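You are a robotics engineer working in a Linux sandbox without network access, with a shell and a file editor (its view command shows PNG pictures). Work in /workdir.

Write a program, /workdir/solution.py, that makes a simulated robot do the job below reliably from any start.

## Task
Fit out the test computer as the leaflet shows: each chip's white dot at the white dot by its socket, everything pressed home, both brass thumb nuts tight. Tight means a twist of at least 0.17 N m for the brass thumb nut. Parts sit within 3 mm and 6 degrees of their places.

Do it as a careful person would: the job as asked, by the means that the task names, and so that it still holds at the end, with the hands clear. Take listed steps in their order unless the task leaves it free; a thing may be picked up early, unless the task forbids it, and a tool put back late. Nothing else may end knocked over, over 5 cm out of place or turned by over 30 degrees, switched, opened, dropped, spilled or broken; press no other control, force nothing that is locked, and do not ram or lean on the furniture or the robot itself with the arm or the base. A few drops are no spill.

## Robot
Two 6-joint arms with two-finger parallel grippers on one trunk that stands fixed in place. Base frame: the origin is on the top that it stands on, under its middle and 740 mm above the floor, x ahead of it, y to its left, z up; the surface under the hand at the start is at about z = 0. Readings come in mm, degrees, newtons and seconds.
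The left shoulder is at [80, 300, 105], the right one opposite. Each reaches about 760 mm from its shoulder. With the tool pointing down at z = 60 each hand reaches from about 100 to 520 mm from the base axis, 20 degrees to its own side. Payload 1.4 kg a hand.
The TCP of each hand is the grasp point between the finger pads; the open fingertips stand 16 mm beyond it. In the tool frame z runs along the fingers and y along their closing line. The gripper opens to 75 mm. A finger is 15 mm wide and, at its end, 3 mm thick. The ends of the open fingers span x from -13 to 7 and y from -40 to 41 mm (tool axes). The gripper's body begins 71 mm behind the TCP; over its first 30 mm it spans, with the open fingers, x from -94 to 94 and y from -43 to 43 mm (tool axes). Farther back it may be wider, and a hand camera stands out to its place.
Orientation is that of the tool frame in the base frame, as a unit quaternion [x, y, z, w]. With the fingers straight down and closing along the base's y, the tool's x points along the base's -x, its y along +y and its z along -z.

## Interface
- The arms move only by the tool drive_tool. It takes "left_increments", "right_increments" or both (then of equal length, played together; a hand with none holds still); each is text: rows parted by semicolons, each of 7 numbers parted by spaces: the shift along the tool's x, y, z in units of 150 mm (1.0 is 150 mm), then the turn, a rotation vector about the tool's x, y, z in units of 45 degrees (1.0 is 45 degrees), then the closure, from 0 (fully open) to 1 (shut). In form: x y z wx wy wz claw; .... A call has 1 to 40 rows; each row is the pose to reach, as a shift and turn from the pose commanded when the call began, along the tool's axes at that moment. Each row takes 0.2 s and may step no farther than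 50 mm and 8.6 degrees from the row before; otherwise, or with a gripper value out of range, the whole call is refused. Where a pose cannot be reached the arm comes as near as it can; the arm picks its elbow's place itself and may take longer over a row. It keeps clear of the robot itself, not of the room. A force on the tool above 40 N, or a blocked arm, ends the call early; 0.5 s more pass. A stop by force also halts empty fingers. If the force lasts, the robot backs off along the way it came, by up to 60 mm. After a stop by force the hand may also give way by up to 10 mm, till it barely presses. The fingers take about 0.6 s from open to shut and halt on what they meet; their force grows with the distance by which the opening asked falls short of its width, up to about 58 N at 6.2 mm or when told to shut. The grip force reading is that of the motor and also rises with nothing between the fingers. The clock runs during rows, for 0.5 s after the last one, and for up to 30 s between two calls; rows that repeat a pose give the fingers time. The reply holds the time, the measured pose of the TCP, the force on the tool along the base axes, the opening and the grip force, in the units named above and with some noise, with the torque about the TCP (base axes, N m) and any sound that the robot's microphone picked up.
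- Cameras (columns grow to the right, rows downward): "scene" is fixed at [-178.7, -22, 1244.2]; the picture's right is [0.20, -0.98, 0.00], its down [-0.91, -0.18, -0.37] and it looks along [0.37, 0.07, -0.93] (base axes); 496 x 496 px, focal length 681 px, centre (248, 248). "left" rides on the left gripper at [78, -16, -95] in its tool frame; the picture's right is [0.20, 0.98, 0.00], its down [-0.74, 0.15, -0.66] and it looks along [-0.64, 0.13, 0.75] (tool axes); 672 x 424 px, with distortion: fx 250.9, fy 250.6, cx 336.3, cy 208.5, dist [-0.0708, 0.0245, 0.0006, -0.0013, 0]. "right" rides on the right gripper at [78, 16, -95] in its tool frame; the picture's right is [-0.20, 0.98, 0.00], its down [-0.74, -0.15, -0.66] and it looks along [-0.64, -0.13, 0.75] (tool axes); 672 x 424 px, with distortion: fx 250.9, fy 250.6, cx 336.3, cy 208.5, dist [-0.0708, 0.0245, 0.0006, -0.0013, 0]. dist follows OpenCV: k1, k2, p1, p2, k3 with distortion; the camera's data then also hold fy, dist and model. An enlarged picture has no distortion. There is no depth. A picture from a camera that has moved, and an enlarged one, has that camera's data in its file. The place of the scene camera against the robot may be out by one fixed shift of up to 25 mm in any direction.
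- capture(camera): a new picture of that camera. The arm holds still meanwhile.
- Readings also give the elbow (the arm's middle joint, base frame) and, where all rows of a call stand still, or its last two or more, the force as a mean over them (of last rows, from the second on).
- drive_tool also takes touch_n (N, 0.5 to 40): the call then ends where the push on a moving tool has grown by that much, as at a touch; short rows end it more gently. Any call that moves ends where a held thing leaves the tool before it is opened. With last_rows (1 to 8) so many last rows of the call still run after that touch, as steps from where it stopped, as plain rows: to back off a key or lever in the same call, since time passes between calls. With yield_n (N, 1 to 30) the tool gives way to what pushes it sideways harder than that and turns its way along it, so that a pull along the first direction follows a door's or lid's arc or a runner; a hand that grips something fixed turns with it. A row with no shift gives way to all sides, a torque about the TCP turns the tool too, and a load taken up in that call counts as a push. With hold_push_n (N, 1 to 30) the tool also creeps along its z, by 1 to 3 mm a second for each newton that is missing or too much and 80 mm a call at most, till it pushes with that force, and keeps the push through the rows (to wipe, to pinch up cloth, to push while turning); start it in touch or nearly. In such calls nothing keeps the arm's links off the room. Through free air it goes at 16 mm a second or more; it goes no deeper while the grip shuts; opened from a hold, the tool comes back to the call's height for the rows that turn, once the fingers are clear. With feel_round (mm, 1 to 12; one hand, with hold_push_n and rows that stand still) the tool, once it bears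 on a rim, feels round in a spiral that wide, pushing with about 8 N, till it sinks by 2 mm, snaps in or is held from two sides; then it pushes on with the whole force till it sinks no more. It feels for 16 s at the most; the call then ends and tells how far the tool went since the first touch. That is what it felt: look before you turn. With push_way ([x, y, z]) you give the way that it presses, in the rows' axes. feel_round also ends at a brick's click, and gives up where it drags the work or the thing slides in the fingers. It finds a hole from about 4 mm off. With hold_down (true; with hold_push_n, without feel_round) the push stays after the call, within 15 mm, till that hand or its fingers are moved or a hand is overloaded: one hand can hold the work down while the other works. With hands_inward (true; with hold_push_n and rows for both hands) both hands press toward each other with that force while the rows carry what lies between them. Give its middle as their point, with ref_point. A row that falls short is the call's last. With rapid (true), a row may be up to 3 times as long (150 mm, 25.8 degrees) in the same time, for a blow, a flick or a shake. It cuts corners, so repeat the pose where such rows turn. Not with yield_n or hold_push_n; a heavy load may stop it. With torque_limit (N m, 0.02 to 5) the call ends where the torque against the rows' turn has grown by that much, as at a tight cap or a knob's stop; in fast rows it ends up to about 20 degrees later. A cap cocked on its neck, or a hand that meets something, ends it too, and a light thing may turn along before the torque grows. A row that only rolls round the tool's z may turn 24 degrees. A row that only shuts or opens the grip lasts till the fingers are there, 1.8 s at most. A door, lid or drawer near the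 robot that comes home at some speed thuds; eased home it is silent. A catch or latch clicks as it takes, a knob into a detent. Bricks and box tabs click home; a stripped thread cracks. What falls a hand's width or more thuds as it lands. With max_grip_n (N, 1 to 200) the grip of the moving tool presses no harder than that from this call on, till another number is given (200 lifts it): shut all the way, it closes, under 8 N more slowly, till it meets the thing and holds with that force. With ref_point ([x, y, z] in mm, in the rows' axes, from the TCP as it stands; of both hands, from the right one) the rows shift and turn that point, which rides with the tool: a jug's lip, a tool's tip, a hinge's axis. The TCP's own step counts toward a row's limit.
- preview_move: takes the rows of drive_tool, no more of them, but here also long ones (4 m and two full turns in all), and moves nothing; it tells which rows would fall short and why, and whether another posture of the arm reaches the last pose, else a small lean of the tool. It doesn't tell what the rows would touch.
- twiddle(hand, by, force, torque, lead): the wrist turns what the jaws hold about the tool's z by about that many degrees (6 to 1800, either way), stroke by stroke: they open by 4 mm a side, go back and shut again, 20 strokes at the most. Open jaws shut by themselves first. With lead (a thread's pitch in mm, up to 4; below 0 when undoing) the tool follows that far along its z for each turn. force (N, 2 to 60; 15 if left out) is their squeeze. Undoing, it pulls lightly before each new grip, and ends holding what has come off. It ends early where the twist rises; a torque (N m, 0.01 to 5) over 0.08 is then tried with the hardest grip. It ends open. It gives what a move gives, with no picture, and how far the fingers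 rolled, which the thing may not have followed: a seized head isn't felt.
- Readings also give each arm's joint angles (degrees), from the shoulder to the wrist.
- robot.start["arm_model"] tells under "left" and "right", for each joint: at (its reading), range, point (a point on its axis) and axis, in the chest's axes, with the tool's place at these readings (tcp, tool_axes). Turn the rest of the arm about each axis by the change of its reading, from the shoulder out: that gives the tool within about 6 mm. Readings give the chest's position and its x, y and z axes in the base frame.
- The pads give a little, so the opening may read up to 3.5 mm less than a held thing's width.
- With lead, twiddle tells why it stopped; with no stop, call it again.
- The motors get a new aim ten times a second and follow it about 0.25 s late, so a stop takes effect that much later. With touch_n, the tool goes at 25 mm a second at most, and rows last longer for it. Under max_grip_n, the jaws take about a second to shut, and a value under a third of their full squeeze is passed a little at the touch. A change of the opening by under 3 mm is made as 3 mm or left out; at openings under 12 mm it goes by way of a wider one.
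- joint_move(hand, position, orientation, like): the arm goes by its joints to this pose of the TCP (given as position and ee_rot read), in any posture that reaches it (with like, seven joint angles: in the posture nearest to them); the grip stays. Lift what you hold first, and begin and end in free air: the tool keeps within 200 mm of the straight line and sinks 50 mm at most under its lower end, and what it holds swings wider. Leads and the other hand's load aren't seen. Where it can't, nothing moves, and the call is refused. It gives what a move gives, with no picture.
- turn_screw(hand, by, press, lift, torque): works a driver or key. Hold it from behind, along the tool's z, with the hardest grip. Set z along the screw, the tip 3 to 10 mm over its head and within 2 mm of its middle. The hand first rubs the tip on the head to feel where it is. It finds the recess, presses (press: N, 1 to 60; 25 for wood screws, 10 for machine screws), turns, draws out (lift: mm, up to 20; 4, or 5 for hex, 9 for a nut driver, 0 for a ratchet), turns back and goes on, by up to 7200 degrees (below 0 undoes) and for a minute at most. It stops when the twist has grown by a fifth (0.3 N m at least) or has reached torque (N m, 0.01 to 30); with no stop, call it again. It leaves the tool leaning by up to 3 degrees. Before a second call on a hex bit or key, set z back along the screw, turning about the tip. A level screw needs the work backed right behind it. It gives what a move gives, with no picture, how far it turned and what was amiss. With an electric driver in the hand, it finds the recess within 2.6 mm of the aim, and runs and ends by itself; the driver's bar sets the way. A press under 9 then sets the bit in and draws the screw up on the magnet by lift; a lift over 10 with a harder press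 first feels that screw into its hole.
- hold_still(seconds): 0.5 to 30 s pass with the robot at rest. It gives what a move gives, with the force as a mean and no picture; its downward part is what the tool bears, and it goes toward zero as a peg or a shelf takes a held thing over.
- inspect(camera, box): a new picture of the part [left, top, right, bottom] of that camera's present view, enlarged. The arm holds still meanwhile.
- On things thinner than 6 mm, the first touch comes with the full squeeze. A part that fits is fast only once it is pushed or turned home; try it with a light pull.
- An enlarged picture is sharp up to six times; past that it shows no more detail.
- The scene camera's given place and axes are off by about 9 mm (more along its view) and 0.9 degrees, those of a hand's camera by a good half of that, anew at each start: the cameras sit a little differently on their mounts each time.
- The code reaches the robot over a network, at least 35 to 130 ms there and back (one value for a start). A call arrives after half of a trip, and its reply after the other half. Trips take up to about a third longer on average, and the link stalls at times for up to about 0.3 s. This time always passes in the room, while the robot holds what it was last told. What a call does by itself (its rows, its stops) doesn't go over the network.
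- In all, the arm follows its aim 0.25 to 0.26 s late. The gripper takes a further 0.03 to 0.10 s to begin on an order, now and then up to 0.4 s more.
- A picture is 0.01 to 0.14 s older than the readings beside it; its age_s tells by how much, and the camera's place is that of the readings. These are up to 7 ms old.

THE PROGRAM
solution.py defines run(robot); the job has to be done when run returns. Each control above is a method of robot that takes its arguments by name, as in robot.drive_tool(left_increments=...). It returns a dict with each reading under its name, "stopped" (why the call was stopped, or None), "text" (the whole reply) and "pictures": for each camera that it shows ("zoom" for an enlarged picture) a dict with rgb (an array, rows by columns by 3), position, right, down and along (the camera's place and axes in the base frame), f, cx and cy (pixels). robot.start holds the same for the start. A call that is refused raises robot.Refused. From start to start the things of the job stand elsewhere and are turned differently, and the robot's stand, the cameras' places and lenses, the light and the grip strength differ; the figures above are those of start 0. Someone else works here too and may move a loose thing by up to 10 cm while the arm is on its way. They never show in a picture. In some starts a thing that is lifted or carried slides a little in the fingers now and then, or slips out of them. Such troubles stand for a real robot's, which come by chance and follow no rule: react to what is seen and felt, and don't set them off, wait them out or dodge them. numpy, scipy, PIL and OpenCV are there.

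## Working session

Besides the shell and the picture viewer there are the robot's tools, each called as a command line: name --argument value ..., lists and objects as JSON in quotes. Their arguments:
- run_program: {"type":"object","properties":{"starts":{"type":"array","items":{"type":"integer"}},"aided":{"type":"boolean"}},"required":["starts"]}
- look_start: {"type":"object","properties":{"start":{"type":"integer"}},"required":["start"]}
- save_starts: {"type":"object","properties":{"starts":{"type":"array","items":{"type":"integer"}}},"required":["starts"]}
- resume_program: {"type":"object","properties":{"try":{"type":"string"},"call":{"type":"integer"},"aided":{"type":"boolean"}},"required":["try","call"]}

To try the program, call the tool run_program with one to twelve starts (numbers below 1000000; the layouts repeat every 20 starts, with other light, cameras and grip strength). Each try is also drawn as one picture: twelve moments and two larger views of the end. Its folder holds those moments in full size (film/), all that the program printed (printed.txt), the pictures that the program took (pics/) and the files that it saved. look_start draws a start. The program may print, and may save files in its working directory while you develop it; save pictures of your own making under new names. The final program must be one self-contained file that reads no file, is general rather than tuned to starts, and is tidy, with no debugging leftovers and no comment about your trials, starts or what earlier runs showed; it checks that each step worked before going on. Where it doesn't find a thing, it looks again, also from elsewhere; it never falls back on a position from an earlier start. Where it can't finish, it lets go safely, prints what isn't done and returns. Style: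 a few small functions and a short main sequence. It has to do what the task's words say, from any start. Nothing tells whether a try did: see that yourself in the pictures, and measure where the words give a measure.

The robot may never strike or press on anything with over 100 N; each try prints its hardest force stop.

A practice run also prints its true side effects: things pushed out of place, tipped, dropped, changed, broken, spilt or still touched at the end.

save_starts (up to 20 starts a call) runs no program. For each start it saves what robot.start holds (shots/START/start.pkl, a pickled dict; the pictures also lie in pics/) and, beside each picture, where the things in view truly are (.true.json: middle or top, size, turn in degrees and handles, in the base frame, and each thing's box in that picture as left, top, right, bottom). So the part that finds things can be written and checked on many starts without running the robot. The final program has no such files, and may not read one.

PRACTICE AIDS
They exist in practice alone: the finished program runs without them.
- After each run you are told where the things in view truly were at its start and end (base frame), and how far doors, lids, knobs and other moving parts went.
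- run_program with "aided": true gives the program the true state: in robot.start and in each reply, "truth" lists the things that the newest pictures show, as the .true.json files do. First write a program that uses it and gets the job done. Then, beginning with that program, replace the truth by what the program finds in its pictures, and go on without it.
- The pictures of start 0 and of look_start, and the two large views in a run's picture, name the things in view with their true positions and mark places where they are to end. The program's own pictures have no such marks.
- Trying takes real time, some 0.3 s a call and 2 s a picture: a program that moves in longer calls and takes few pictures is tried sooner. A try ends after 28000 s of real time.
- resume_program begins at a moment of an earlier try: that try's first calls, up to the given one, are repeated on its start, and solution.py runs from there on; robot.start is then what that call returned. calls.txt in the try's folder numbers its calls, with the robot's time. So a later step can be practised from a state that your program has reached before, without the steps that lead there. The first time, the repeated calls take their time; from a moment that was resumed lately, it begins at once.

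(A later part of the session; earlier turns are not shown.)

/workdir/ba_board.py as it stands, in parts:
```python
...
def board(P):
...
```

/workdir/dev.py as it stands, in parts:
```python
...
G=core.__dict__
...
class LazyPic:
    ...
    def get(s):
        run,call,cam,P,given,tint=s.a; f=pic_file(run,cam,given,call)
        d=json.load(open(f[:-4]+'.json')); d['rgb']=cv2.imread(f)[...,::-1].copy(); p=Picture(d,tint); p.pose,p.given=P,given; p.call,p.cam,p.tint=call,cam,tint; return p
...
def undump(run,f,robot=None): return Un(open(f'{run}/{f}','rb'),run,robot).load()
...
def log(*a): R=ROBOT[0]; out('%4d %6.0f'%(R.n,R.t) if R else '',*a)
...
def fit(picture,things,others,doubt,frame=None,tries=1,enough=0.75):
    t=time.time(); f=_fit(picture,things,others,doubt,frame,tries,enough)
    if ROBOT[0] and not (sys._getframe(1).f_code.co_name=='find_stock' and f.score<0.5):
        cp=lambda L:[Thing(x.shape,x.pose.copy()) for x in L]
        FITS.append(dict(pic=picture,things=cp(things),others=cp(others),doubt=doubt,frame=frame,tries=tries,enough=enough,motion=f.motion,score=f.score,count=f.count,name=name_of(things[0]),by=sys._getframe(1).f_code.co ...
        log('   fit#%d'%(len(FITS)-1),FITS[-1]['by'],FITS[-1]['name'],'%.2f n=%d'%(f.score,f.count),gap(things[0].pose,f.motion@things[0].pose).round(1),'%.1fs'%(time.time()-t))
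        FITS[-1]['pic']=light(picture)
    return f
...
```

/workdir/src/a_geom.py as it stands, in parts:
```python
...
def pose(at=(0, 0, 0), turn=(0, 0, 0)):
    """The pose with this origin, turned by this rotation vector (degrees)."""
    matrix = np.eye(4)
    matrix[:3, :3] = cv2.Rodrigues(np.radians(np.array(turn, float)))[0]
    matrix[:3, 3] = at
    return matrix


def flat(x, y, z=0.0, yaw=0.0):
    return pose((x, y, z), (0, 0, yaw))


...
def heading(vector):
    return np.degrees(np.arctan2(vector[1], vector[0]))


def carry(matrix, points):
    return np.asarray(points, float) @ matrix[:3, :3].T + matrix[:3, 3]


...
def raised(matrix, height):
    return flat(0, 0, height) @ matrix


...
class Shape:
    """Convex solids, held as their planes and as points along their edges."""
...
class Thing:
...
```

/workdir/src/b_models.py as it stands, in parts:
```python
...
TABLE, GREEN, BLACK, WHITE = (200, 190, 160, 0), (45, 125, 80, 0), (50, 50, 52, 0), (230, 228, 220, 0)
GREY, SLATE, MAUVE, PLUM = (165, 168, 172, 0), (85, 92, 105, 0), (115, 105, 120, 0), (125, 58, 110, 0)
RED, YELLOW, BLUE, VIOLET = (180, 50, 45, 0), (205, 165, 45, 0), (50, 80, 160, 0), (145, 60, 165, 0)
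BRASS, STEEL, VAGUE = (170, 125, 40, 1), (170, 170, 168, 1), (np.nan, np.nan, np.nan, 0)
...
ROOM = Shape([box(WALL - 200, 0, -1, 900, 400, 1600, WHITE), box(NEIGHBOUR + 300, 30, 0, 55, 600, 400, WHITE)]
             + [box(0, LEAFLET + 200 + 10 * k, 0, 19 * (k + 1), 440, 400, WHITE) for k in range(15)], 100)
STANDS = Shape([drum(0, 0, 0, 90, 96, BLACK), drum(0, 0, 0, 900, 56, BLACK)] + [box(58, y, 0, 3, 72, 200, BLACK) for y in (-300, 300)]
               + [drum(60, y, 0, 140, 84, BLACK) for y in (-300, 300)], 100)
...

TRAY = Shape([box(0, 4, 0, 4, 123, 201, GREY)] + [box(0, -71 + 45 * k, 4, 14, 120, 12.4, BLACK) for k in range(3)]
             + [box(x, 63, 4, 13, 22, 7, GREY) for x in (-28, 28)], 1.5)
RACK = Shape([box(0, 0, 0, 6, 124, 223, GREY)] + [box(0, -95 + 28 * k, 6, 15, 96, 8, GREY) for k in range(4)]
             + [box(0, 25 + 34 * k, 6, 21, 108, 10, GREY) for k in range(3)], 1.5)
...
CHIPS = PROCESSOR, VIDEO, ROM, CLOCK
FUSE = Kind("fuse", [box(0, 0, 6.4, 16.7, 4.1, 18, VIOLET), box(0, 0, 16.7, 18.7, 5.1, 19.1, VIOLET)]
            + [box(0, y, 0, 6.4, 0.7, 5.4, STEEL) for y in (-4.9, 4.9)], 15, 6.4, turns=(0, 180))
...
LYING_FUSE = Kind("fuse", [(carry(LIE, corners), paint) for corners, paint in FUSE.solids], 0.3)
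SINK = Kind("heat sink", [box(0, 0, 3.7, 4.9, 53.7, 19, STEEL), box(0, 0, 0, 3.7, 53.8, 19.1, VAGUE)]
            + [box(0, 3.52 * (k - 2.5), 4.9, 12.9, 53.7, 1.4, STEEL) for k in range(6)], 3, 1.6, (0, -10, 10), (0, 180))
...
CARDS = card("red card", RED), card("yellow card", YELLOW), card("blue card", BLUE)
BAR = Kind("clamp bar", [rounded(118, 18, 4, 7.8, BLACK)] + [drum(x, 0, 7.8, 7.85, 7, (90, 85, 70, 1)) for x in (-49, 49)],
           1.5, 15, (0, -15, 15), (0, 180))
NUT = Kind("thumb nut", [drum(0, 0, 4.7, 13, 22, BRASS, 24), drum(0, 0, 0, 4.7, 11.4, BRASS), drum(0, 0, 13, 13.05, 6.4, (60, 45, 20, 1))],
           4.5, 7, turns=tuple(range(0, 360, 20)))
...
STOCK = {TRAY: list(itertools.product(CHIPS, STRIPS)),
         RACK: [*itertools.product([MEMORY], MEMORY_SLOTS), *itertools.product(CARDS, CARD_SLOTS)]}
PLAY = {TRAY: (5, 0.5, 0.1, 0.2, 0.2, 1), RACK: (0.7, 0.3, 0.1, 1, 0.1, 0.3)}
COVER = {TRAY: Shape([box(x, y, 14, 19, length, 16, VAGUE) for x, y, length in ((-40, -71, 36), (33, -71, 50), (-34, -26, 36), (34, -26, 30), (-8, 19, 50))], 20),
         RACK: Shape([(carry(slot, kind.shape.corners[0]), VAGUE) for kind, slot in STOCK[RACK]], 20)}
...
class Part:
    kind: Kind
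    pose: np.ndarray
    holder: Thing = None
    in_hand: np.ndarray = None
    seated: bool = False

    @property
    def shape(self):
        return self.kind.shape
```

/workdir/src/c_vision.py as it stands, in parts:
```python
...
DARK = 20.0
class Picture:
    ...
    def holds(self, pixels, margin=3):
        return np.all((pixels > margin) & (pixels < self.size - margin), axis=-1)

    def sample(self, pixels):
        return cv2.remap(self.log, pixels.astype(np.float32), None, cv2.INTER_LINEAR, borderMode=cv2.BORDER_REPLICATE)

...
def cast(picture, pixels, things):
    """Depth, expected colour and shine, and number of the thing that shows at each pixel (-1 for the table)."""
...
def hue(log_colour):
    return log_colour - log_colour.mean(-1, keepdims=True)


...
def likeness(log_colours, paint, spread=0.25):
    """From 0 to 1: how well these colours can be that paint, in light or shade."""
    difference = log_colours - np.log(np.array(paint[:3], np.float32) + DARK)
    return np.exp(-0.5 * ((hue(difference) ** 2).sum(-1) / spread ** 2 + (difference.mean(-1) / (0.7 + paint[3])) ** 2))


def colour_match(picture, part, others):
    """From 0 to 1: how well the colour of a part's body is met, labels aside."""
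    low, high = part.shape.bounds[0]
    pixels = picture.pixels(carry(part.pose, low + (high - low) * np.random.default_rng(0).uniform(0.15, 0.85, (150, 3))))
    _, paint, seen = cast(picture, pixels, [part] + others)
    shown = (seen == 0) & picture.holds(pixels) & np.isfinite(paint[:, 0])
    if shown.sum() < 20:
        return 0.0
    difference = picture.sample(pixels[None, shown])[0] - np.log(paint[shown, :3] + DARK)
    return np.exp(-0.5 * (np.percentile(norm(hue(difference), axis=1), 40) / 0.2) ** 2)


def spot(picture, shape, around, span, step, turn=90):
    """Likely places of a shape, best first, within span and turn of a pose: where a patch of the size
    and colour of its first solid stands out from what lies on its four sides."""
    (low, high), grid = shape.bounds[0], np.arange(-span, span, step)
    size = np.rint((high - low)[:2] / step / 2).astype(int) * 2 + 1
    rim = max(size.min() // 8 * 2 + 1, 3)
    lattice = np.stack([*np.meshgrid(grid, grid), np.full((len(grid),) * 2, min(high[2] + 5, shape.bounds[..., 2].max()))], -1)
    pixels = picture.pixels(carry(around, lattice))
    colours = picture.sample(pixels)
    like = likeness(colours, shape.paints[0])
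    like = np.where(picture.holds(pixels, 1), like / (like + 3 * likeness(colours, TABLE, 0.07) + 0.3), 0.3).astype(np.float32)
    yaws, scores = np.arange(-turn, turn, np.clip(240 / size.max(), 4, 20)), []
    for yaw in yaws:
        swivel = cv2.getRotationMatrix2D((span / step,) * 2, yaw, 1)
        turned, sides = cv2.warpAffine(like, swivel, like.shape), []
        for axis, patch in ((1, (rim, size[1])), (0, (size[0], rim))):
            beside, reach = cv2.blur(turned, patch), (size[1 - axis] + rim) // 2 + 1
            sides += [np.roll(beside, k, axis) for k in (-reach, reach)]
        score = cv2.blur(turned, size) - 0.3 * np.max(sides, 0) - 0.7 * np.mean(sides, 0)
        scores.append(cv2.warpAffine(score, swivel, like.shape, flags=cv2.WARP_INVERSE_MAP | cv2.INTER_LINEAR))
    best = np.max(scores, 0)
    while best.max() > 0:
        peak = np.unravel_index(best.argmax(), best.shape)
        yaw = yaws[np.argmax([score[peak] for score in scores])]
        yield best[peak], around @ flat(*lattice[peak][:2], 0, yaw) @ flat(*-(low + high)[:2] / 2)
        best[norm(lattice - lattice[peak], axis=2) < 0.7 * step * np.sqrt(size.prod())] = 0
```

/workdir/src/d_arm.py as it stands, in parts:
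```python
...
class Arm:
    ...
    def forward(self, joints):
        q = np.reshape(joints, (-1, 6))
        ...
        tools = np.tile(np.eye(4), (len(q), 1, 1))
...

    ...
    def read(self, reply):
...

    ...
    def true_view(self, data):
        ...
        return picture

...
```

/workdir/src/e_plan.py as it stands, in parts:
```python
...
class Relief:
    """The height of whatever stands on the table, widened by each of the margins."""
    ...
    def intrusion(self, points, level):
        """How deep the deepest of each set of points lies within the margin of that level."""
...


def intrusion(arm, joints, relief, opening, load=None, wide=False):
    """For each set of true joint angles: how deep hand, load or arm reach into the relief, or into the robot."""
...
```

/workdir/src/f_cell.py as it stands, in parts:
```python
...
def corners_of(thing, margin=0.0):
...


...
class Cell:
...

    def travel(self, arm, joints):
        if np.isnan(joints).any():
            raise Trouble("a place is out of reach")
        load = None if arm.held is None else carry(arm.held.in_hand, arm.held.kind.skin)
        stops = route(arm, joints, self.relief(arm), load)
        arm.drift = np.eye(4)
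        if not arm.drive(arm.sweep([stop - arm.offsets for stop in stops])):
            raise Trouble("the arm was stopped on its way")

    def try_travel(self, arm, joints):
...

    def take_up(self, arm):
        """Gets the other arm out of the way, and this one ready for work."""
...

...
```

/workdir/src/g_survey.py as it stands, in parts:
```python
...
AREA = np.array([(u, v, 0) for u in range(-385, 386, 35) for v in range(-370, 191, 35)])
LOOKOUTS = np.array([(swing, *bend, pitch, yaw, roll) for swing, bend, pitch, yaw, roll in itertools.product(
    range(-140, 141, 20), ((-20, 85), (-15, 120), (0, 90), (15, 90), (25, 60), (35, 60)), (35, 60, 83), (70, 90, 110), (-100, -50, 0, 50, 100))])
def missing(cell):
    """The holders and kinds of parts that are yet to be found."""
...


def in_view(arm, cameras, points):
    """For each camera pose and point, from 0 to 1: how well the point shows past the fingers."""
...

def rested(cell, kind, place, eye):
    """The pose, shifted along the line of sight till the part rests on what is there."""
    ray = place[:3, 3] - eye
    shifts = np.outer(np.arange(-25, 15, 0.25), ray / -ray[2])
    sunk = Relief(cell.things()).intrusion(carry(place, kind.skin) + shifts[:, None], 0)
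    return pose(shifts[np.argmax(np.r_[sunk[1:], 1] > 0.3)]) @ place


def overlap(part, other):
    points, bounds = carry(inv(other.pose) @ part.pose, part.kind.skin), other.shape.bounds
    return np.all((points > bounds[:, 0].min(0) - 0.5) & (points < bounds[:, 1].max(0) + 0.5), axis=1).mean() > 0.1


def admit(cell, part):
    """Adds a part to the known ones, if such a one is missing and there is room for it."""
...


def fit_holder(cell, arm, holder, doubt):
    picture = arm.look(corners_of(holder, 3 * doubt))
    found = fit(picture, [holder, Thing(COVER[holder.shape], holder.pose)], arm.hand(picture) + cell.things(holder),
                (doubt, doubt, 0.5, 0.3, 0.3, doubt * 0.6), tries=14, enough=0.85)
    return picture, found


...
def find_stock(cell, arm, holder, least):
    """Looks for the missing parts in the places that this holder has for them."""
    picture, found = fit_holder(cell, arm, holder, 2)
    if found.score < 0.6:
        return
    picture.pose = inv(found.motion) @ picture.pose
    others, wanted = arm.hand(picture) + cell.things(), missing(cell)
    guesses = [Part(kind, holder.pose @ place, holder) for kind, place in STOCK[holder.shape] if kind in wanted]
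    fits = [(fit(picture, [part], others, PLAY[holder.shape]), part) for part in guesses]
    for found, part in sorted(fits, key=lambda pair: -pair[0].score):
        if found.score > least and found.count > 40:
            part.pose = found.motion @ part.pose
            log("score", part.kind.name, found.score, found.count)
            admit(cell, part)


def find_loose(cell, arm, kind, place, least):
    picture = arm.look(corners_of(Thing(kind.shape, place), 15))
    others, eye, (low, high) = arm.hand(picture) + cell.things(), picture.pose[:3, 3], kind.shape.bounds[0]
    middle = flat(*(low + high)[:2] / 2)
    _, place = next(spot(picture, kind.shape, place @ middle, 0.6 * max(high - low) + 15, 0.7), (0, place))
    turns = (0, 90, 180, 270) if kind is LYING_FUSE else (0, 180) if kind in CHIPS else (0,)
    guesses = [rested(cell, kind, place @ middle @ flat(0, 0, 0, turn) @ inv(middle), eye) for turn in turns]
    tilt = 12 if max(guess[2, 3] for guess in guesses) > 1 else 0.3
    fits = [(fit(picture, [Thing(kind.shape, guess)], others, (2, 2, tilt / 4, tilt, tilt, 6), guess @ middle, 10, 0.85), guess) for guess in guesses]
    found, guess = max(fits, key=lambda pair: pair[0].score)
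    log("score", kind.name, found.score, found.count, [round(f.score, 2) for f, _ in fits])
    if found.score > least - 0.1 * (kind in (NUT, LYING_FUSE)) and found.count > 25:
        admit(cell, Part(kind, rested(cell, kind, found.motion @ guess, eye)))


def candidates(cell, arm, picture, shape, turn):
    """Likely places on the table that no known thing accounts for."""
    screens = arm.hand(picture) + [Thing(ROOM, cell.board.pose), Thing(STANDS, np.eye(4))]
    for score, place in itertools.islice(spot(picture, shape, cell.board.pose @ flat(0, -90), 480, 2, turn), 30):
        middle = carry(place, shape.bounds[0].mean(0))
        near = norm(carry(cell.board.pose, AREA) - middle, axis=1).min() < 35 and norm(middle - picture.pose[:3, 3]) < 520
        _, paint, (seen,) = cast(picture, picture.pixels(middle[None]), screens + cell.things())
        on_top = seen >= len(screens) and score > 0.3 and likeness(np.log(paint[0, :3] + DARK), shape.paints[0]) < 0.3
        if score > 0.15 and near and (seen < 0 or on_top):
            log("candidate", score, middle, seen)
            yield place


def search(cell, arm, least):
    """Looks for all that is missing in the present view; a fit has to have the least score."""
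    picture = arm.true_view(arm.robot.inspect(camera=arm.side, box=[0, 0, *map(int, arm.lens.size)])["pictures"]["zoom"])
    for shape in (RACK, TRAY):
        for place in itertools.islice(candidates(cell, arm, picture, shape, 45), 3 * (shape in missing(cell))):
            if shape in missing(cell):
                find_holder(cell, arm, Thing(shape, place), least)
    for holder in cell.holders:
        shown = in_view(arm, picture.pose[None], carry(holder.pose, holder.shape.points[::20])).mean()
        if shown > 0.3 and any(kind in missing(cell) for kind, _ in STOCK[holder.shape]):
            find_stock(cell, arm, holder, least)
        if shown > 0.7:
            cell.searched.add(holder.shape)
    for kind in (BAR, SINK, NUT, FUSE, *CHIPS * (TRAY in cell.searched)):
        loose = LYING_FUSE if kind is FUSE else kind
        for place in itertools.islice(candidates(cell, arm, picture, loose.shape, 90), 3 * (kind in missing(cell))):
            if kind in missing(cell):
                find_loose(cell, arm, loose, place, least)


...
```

```bash
cd /workdir; python - <<'E'
s=open('src/c_vision.py').read()
i,j=s.index('def colour_match'),s.index('def spot(')
s=s[:i]+'''def right_colour(picture, part, others):
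    """Whether the top of a part's body shows, and looks more like its own paint than like that of a similar part."""
    low, high = part.shape.bounds[0]
    spots = low + (high - low) * np.random.default_rng(0).uniform((0.1, 0.1, 0.7), (0.9, 0.9, 1), (150, 3))
    pixels = picture.pixels(carry(part.pose, spots))
    shown = (cast(picture, pixels, [part] + others)[2] == 0) & picture.holds(pixels)
    if shown.mean() < 0.6:
        return False
    similar = [part.kind] + [kind for family in (CHIPS, CARDS) if part.kind in family for kind in family]
    paints = np.log(np.array([kind.shape.paints[0, :3] for kind in similar]) + DARK)
    misses = norm(hue(np.median(picture.sample(pixels[None, shown])[0], axis=0) - paints), axis=1)
    return misses[0] < misses.min() + 0.04


'''+s[j:]
open('src/c_vision.py','w').write(s)
s=open('src/b_models.py').read()
s=s.replace("(115, 105, 120, 0), (125, 58, 110, 0)","(108, 102, 106, 0), (108, 68, 96, 0)").replace("(50, 80, 160, 0)","(54, 78, 145, 0)")
open('src/b_models.py','w').write(s)

s=open('src/g_survey.py').read()
i,j=s.index('def rested'),s.index('def overlap(')
s=s[:i]+'''def resting(relief, kind, place, eye):
    """The poses along the line of sight in which a part would rest on what is there, the nearest to this one first."""
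    ray = place[:3, 3] - eye
    shifts = np.outer(np.arange(-25, 25, 0.25), ray / -ray[2])
    sunk = np.r_[False, relief.intrusion(carry(place, kind.skin) + shifts[1:, None], 0) > 0.3, True]
    return [pose(shift) @ place for shift in sorted(shifts[np.diff(sunk.astype(int)) > 0], key=norm)]


'''+s[j:]
s=s.replace('''        if found.score > least and found.count > 40:
            part.pose = found.motion @ part.pose
''','''        part.pose = found.motion @ part.pose
        if found.score > least and found.count > 40 and right_colour(picture, part, others):
''')
i,j=s.index('def find_loose'),s.index('def candidates(')
s=s[:i]+'''def find_loose(cell, arm, kind, place, least):
    """Looks closely at a place where a part may lie: flat on the table, else on or against another thing."""
    picture, relief = arm.look(corners_of(Thing(kind.shape, place), 15)), Relief(cell.things())
    hand, eye, (low, high) = arm.hand(picture), picture.pose[:3, 3], kind.shape.bounds[0]
    middle = flat(*(low + high)[:2] / 2)
    _, place = next(spot(picture, kind.shape, place @ middle, 0.6 * max(high - low) + 15, 0.7), (0, place))
    pixels = picture.pixels(carry(place, kind.skin))
    if np.mean(picture.holds(pixels) & (cast(picture, pixels, hand)[2] < 0)) < 0.85:
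        return

    def best_fit(turn):
        fits = []
        for guess in resting(relief, kind, place @ middle @ flat(0, 0, 0, turn) @ inv(middle), eye)[:3]:
            tilt = 12 if guess[2, 3] > 1 else 0.5
            found = fit(picture, [Thing(kind.shape, guess)], hand + cell.things(), (3, 3, 3, tilt, tilt, 6), guess @ middle, 8, 0.85)
            fits.append((found.score * (found.count > 25), found.motion @ guess))
        return max(fits, key=lambda pair: pair[0])

    ways = sorted(map(best_fit, (0, 180) if kind in (LYING_FUSE, *CHIPS) else (0,)), key=lambda pair: -pair[0])
    (score, place), runner_up = ways[0], ways[1][0] if ways[1:] else 0
    log("score", kind.name, score, runner_up)
    if score > max(least - 0.1 * (kind in (NUT, LYING_FUSE)), runner_up + 0.1) and right_colour(picture, Part(kind, place), hand + cell.things()):
        admit(cell, Part(kind, resting(relief, kind, place, eye)[0]))


'''+s[j:]
s=s.replace('''    for shape in (RACK, TRAY):
        for place in''','''    found = fit(picture, [cell.board], arm.hand(picture) + cell.things(cell.board), (2, 2, 2, 0.7, 0.7, 0.7), picture.pose, 4)
    if found.score > 0.5 and found.count > 60:
        arm.drift, picture.pose = inv(found.motion) @ arm.drift, inv(found.motion) @ picture.pose
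    for shape in (RACK, TRAY):
        for place in''')
open('src/g_survey.py','w').write(s)
E
cat > t29.py <<'E'
# replay find_loose offline
from dev import *
K={k.shape:k for k in (*CHIPS,BAR,SINK,NUT,LYING_FUSE)}
G['log']=lambda *a: print('   ',*[round(x,2) if isinstance(x,float) else x for x in a],end=' ')
class A:
    def __init__(s,p,h): s.p,s.h=p,h
    def look(s,_): return s.p
    def hand(s,_): return s.h
class C:
    def __init__(s,o): s.o=o; s.parts=[]; s.holders=[]
    def things(s): return s.o
import sys
for run in sorted(glob.glob(f'runs/{sys.argv[1]}_start*')):
    F=undump(run,'fits.pkl'); done={}
    for i,d in enumerate(F):
        if d['by'] in('find_loose','best_fit') and K[d['things'][0].shape].name.split()[0] in sys.argv[2:]: done.setdefault(d['pic'].call,[]).append((i,d))
    for L in done.values():
        if max(d['score'] for _,d in L)<.45: continue
        i,d=L[0]; print(run[-2:],i,end=' '); t=time.time(); P=d['things'][0].pose; p=d['pic'].get(); e=p.pose[:3,3]; c=P[:3,3]; c=c+(c-e)*c[2]/(e-c)[2]
        find_loose(C(d['others'][3:]),A(p,d['others'][:3]),K[d['things'][0].shape],flat(c[0],c[1],0,heading(P[:,0])),0.7); print('%.1fs'%(time.time()-t))
E
python t29.py 039 fuse clock clamp
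```

```text
t0 23     score clamp bar 0.56 0 0.9s
t0 24     score clamp bar 0.57 0 0.8s
t0 25     score fuse 0.61 0.32     FOUND fuse loose [144.47 271.46  -0.26  -0.2   -0.59 -86.48] 0.6s
t0 41     score fuse 0.81 0.32     FOUND fuse loose [375.29 183.64  -0.06   0.08  -0.04 -75.01] 0.7s
t0 65     score clamp bar 0.82 0     FOUND clamp bar loose [478.33 127.72   0.04   0.3    0.02 -70.79] 1.4s
t0 67     score fuse 0.65 0.42     FOUND fuse loose [144.71 277.03  -0.23  -0.02  -0.28 -86.19] 0.6s
t0 71     score clock chip 0.92 0.48     FOUND clock chip loose [348.9  229.47   3.47  -7.82 -34.74 157.31] 0.5s
10 18     score clamp bar 0.95 0     FOUND clamp bar loose [475.3  381.58  -0.03   0.18  -0.05 -82.9 ] 0.3s
10 63     score fuse 0.52 0.38 0.5s
10 70     score fuse 0.6 0.49     FOUND fuse loose [128.37 691.24  -0.2    0.31  -0.11  46.14] 0.8s
10 92     score fuse 0.57 0.52 0.7s
11 28     score fuse 0.78 0.55     FOUND fuse loose [122.4  234.63  -0.24   0.15  -0.2  178.89] 0.6s
11 56     score fuse 0.6 0.35 0.7s
11 68     score clamp bar 0.87 0     FOUND clamp bar loose [  69.16  102.85   -0.11   -0.16   -0.07 -142.71] 0.3s
11 83     score fuse 0.67 0.43     FOUND fuse loose [-42.35 410.93  -0.17   0.15  -0.35  40.5 ] 0.7s
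15 18 0.2s
15 20     score fuse 0.81 0.25     FOUND fuse loose [ 478.26  456.69   -0.05    0.01    0.19 -124.23] 0.6s
15 24     score fuse 0.66 0.52     FOUND fuse loose [419.54 588.02  -0.05   0.04  -0.19 117.53] 0.6s
15 69     score fuse 0.59 0.46 0.6s
15 80 0.1s
15 84     score fuse 0.65 0.59 0.6s
t2 32     score fuse 0.88 0.46     FOUND fuse loose [ 157.42  128.43   -0.18   -0.02   -0.04 -126.19] 0.4s
t2 53     score fuse 0.71 0.54     FOUND fuse loose [372.69 344.4    0.43  -0.    -0.32 133.81] 0.7s
t2 72     score clamp bar 0.97 0     FOUND clamp bar loose [ 479.71  223.18    0.02    0.34    0.12 -107.29] 0.3s
t5 17     score clamp bar 0.99 0     FOUND clamp bar loose [ 479.9    64.36   -0.05    0.01   -0.2  -101.33] 0.3s
t5 19     score fuse 0.88 0.48     FOUND fuse loose [512.51 210.25  -0.16   0.59   0.32 174.38] 0.4s
t5 23     score fuse 0.61 0.51 0.6s
t5 37     score fuse 0.76 0.54     FOUND fuse loose [ 107.42   88.73   -0.05    0.01   -0.49 -121.  ] 0.6s
t7 25     score clamp bar 0.53 0 1.1s
t7 26     score fuse 0.76 0.42     FOUND fuse loose [180.2  314.14  -0.08  -0.26  -0.18 -22.31] 0.6s
t7 52     score clamp bar 0.99 0     FOUND clamp bar loose [ 480.58   45.08   -0.2     0.27   -0.38 -112.62] 0.2s
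t7 59     score clock chip 0.86 0.34     FOUND clock chip loose [319.69 250.37  14.48  -1.11  -2.61 154.98] 0.5s
t7 61     score fuse 0.58 0.32 0.7s
t7 65     score fuse 0.58 0.58 0.7s
t8 46 0.2s
t8 71     score fuse 0.72 0.46     FOUND fuse loose [ 292.36  577.51   -0.15   -0.25    0.2  -174.11] 0.7s
t8 75     score fuse 0.61 0.48     FOUND fuse loose [333.44 588.97  -0.19  -0.14  -0.07 -45.12] 0.7s
t8 79     score clock chip 0.86 0.63     FOUND clock chip loose [312.79 414.44  14.5    1.09   2.32 106.65] 0.6s
```

```bash
cd /workdir; python - <<'E'
s=open('src/b_models.py').read()
s=s.replace("TRAY = Shape([box(0, 4, 0, 4, 123, 201, GREY)] + [box(0, -71 + 45 * k, 4, 14, 120, 12.4, BLACK) for k in range(3)]\n             + [box(x, 63, 4, 13,","TRAY = Shape([box(0, 4, 0, 6, 123, 201, GREY)] + [box(0, -71 + 45 * k, 6, 14, 120, 12.4, BLACK) for k in range(3)]\n             + [box(x, 63, 6, 13,")
s=s.replace('''    holder: Thing = None
    in_hand: np.ndarray = None
''','''    holder: Thing = None
    seen_from: np.ndarray = None    # the camera's place, as long as it has been seen from there only
    in_hand: np.ndarray = None
''')
open('src/b_models.py','w').write(s)

s=open('src/f_cell.py').read()
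s=s.replace('''    def travel(self, arm, joints):
''','''    def shift(self, thing, motion):
        """Moves a thing on the table, with the parts that are in it, by the level share of this motion."""
        moved = motion @ thing.pose
        motion = flat(*moved[:2, 3], thing.pose[2, 3], heading(motion[:, 0])) @ pose(-thing.pose[:3, 3])
        for each in [thing] + [part for part in self.parts if part.holder is thing]:
            each.pose = motion @ each.pose
        return motion

    def travel(self, arm, joints):
''')
open('src/f_cell.py','w').write(s)

s=open('src/g_survey.py').read()
i=s.index('def fit_holder')
s=s[:i]+'''def middle_of(kind):
    return pose(kind.shape.bounds[0].mean(0))


def fit_holder(cell, arm, holder, doubt):
    picture = arm.look(corners_of(holder, 3 * doubt))
    found = fit(picture, [holder, Thing(COVER[holder.shape], holder.pose)], arm.hand(picture) + cell.things(holder),
                (doubt, doubt, 0.5, 0.3, 0.3, doubt * 0.6), tries=10, enough=0.8)
    return picture, found


def find_holder(cell, arm, holder, least):
    _, found = fit_holder(cell, arm, holder, 7)
    if found.score > least and found.count > 150:
        cell.shift(holder, found.motion)
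        cell.holders.append(holder)


def find_stock(cell, arm, holder, least):
    """Looks for the missing parts in the places that this holder has for them."""
    picture, found = fit_holder(cell, arm, holder, 3)
    if found.score < 0.65 or found.count < 100:
        return
    picture.pose = cell.shift(holder, found.motion) @ inv(found.motion) @ picture.pose
    others, wanted = arm.hand(picture) + cell.things(), missing(cell)
    guesses = [Part(kind, holder.pose @ place, holder) for kind, place in STOCK[holder.shape] if kind in wanted]
    fits = [(fit(picture, [part], others, PLAY[holder.shape]), part) for part in guesses]
    for found, part in sorted(fits, key=lambda pair: -pair[0].score):
        part.pose = found.motion @ part.pose
        if found.score > least and found.count > 40 and right_colour(picture, part, arm.hand(picture) + cell.things()):
            log("score", part.kind.name, found.score, found.count)
            admit(cell, part)


def fit_loose(cell, arm, picture, part, guesses):
    """Gives the part the pose that fits best, from guesses with their doubt and its frame, either way round.

    Tells the score, and by how much the other way round falls short of it."""
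    others, middle, ways = arm.hand(picture) + cell.things(part), middle_of(part.kind), []
    for turn in (0, 180) if part.kind in (LYING_FUSE, *CHIPS) else (0,):
        fits = []
        for guess, doubt, frame in guesses:
            guess = guess @ middle @ flat(0, 0, 0, turn) @ inv(middle)
            found = fit(picture, [Thing(part.shape, guess)], others, doubt, frame, 8, 0.85)
            fits.append((found.score * (found.count > 25), found.motion @ guess))
        ways.append(max(fits, key=lambda pair: pair[0]))
    score, part.pose = max(ways, key=lambda pair: pair[0])
    log("score", part.kind.name, [round(way[0], 2) for way in ways], gap(np.eye(4), part.pose))
    return score * right_colour(picture, part, others), abs(score - (min(way[0] for way in ways) if ways[1:] else 0))


def in_full_view(arm, picture, part):
    pixels = picture.pixels(carry(part.pose, part.kind.skin))
    return np.mean(picture.holds(pixels) & (cast(picture, pixels, arm.hand(picture))[2] < 0)) > 0.85


def find_loose(cell, arm, part, least):
    """Looks closely at a place where a part may lie: flat on the table, else on or against another thing."""
    picture, relief, middle = arm.look(corners_of(part, 15)), Relief(cell.things()), middle_of(part.kind)
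    span, part.seen_from = 0.6 * np.ptp(part.kind.skin, axis=0).max() + 15, picture.pose[:3, 3]
    _, part.pose = next(spot(picture, part.shape, part.pose @ flat(*middle[:2, 3]), span, 0.7), (0, part.pose))
    if in_full_view(arm, picture, part):
        guesses = [(guess, (3, 3, 3, *[12 if guess[2, 3] > 1 else 0.5] * 2, 6), guess @ middle) for guess in resting(relief, part, part.seen_from)[:3]]
        if fit_loose(cell, arm, picture, part, guesses)[0] > least - 0.2:
            part.pose = resting(relief, part, part.seen_from)[0]
            admit(cell, part)


def parallax(part, eyes):
    """The sine of the angle between the first line of sight to a part and those from these places."""
    first, rays = part.seen_from - part.pose[:3, 3], eyes - part.pose[:3, 3]
    return norm(np.cross(first, rays), axis=-1) / norm(first) / norm(rays, axis=-1)


def confirm(cell, arm, part, least):
    """A second look at a loose part, from elsewhere, tells how far off along the first line of sight it lies."""
    picture, middle = arm.look(corners_of(part, 15)), part.pose @ middle_of(part.kind)
    if not in_full_view(arm, picture, part):
        return
    frame = pose(middle[:3, 3], Rotation.align_vectors([part.seen_from - middle[:3, 3]], [(0, 0, 1)])[0].as_rotvec(degrees=True))
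    relief = Relief(cell.things(part))
    alone = relief.intrusion(carry(raised(part.pose, -part.pose[2, 3]), part.kind.skin), 1) <= MARGINS[1] + 2 and part.pose[2, 3] < 1
    guess = (part.pose, (4, 4, 2, 0.5, 0.5, 4), middle) if alone else (part.pose, (1.5, 1.5, 7, 8, 8, 8), frame)
    score, lead = fit_loose(cell, arm, picture, part, [guess])
    if score < least - 0.25:
        log("DROPPED", part.kind.name)
        cell.parts.remove(part)
        return
    rest = resting(relief, part, picture.pose[:3, 3])[0]
    part.pose = rest if alone or norm(gap(rest, part.pose)) < 2.5 else part.pose
    part.seen_from = None if lead > 0.1 else picture.pose[:3, 3]
    log("CONFIRMED", part.kind.name, alone, gap(np.eye(4), part.pose))


def candidates(cell, arm, picture, shape, turn):
    """Likely places on the table that no known thing accounts for."""
    screens = arm.hand(picture) + [Thing(ROOM, cell.board.pose), Thing(STANDS, np.eye(4))]
    for score, place in itertools.islice(spot(picture, shape, cell.board.pose @ flat(0, -90), 480, 2, turn), 30):
        middle = carry(place, shape.bounds[0].mean(0))
        near = norm(carry(cell.board.pose, AREA) - middle, axis=1).min() < 35 and norm(middle - picture.pose[:3, 3]) < 520
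        _, paint, (seen,) = cast(picture, picture.pixels(middle[None]), screens + cell.things())
        on_top = seen >= len(screens) and score > 0.3 and likeness(np.log(paint[0, :3] + DARK), shape.paints[0]) < 0.3
        if score > 0.15 and near and (seen < 0 or on_top):
            log("candidate", score, middle, seen)
            yield place


def unsure(cell):
    return [part for part in cell.parts if part.seen_from is not None]


def lacking(cell):
    """The known holders that may hold a missing part."""
    return [holder for holder in cell.holders if any(kind in missing(cell) for kind, _ in STOCK[holder.shape])]


def search(cell, arm, least):
    """Looks for all that is missing in the present view; a fit has to have about the least score."""
    picture = arm.true_view(arm.robot.inspect(camera=arm.side, box=[0, 0, *map(int, arm.lens.size)])["pictures"]["zoom"])
    found = fit(picture, [cell.board], arm.hand(picture) + cell.things(cell.board), (2, 2, 2, 0.7, 0.7, 0.7), picture.pose, 4)
    if found.score > 0.5 and found.count > 60:
        arm.drift, picture.pose = inv(found.motion) @ arm.drift, inv(found.motion) @ picture.pose
    for shape in (RACK, TRAY):
        for place in itertools.islice(candidates(cell, arm, picture, shape, 45), 3 * (shape in missing(cell))):
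            if shape in missing(cell):
                find_holder(cell, arm, Thing(shape, place), least)
    for holder in cell.holders:
        shown = in_view(arm, picture.pose[None], carry(holder.pose, holder.shape.points[::20])).mean()
        if shown > 0.7 or (shown > 0.3 and holder in lacking(cell)):
            find_stock(cell, arm, holder, least)
        if shown > 0.7:
            cell.searched.add(holder.shape)
    for part in unsure(cell):
        if in_view(arm, picture.pose[None], part.pose[None, :3, 3]) > 0.7 and parallax(part, picture.pose[:3, 3]) > 0.3:
            confirm(cell, arm, part, least)
    for kind in (BAR, SINK, NUT, FUSE, *CHIPS * (TRAY in cell.searched)):
        loose = LYING_FUSE if kind is FUSE else kind
        for place in itertools.islice(candidates(cell, arm, picture, loose.shape, 90), 3 * (kind in missing(cell))):
            if kind in missing(cell):
                find_loose(cell, arm, Part(loose, place), least)


def survey(cell, enough, around):
    """Looks over the table from one place after another, first around this point, till enough() holds."""
    points = carry(cell.board.pose, AREA)
    need = 0.1 + np.exp(-(norm(points - around, axis=1) / 250) ** 2)
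    lookouts = list(itertools.product(cell.arms, LOOKOUTS))
    cameras = np.concatenate([arm.forward(LOOKOUTS) @ arm.mount for arm in cell.arms])
    views, eyes, fresh = in_view(cell.arms[0], cameras, points), cameras[:, :3, 3], np.ones(len(cameras))
    for count in range(20):
        if enough() and not unsure(cell):
            return
        focus = sum(0.8 ** count * (norm(points - holder.pose[:3, 3], axis=1) < 100) for holder in lacking(cell))
        merit = views @ (need + focus) * (not enough())
        for part in unsure(cell):
            shown = in_view(cell.arms[0], cameras, corners_of(part, 15)).min(1) * np.clip(parallax(part, eyes) / 0.15 - 2, 0, 1)
            merit += shown * 2000 / norm(eyes - part.pose[:3, 3], axis=1)
        merit *= fresh * np.repeat([1 if arm.calibrated else 0.3 for arm in cell.arms], len(LOOKOUTS))
        reliefs = {arm: cell.relief(arm) for arm in cell.arms}
        best = next(k for k in np.argsort(-merit) if intrusion(lookouts[k][0], lookouts[k][1][None], reliefs[lookouts[k][0]], OPENING, wide=True)[0] == 0)
        arm, joints = lookouts[best]
        fresh *= 1 - np.exp(-(norm(eyes - eyes[best], axis=1) / 30) ** 2)
        cell.take_up(arm)
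        if cell.try_travel(arm, joints):
            log("LOOKOUT", arm.side, joints)
            search(cell, arm, max(0.8 - 0.02 * count, 0.6))
            need *= 1 - 0.75 * views[best]
'''
s=s.replace('''def resting(relief, kind, place, eye):''','''def resting(relief, part, eye):''').replace("ray = place[:3, 3] - eye","ray = part.pose[:3, 3] - eye").replace("relief.intrusion(carry(place, kind.skin) + shifts[1:, None], 0)","relief.intrusion(carry(part.pose, part.kind.skin) + shifts[1:, None], 0)").replace("return [pose(shift) @ place for shift","return [pose(shift) @ part.pose for shift")
open('src/g_survey.py','w').write(s)
E
python -c "import dev"; sed -n 1,60p src/h_handle.py | head -5
```

```text
# ---------------------------------------------------------------- picking and placing

def grips(kind):
```

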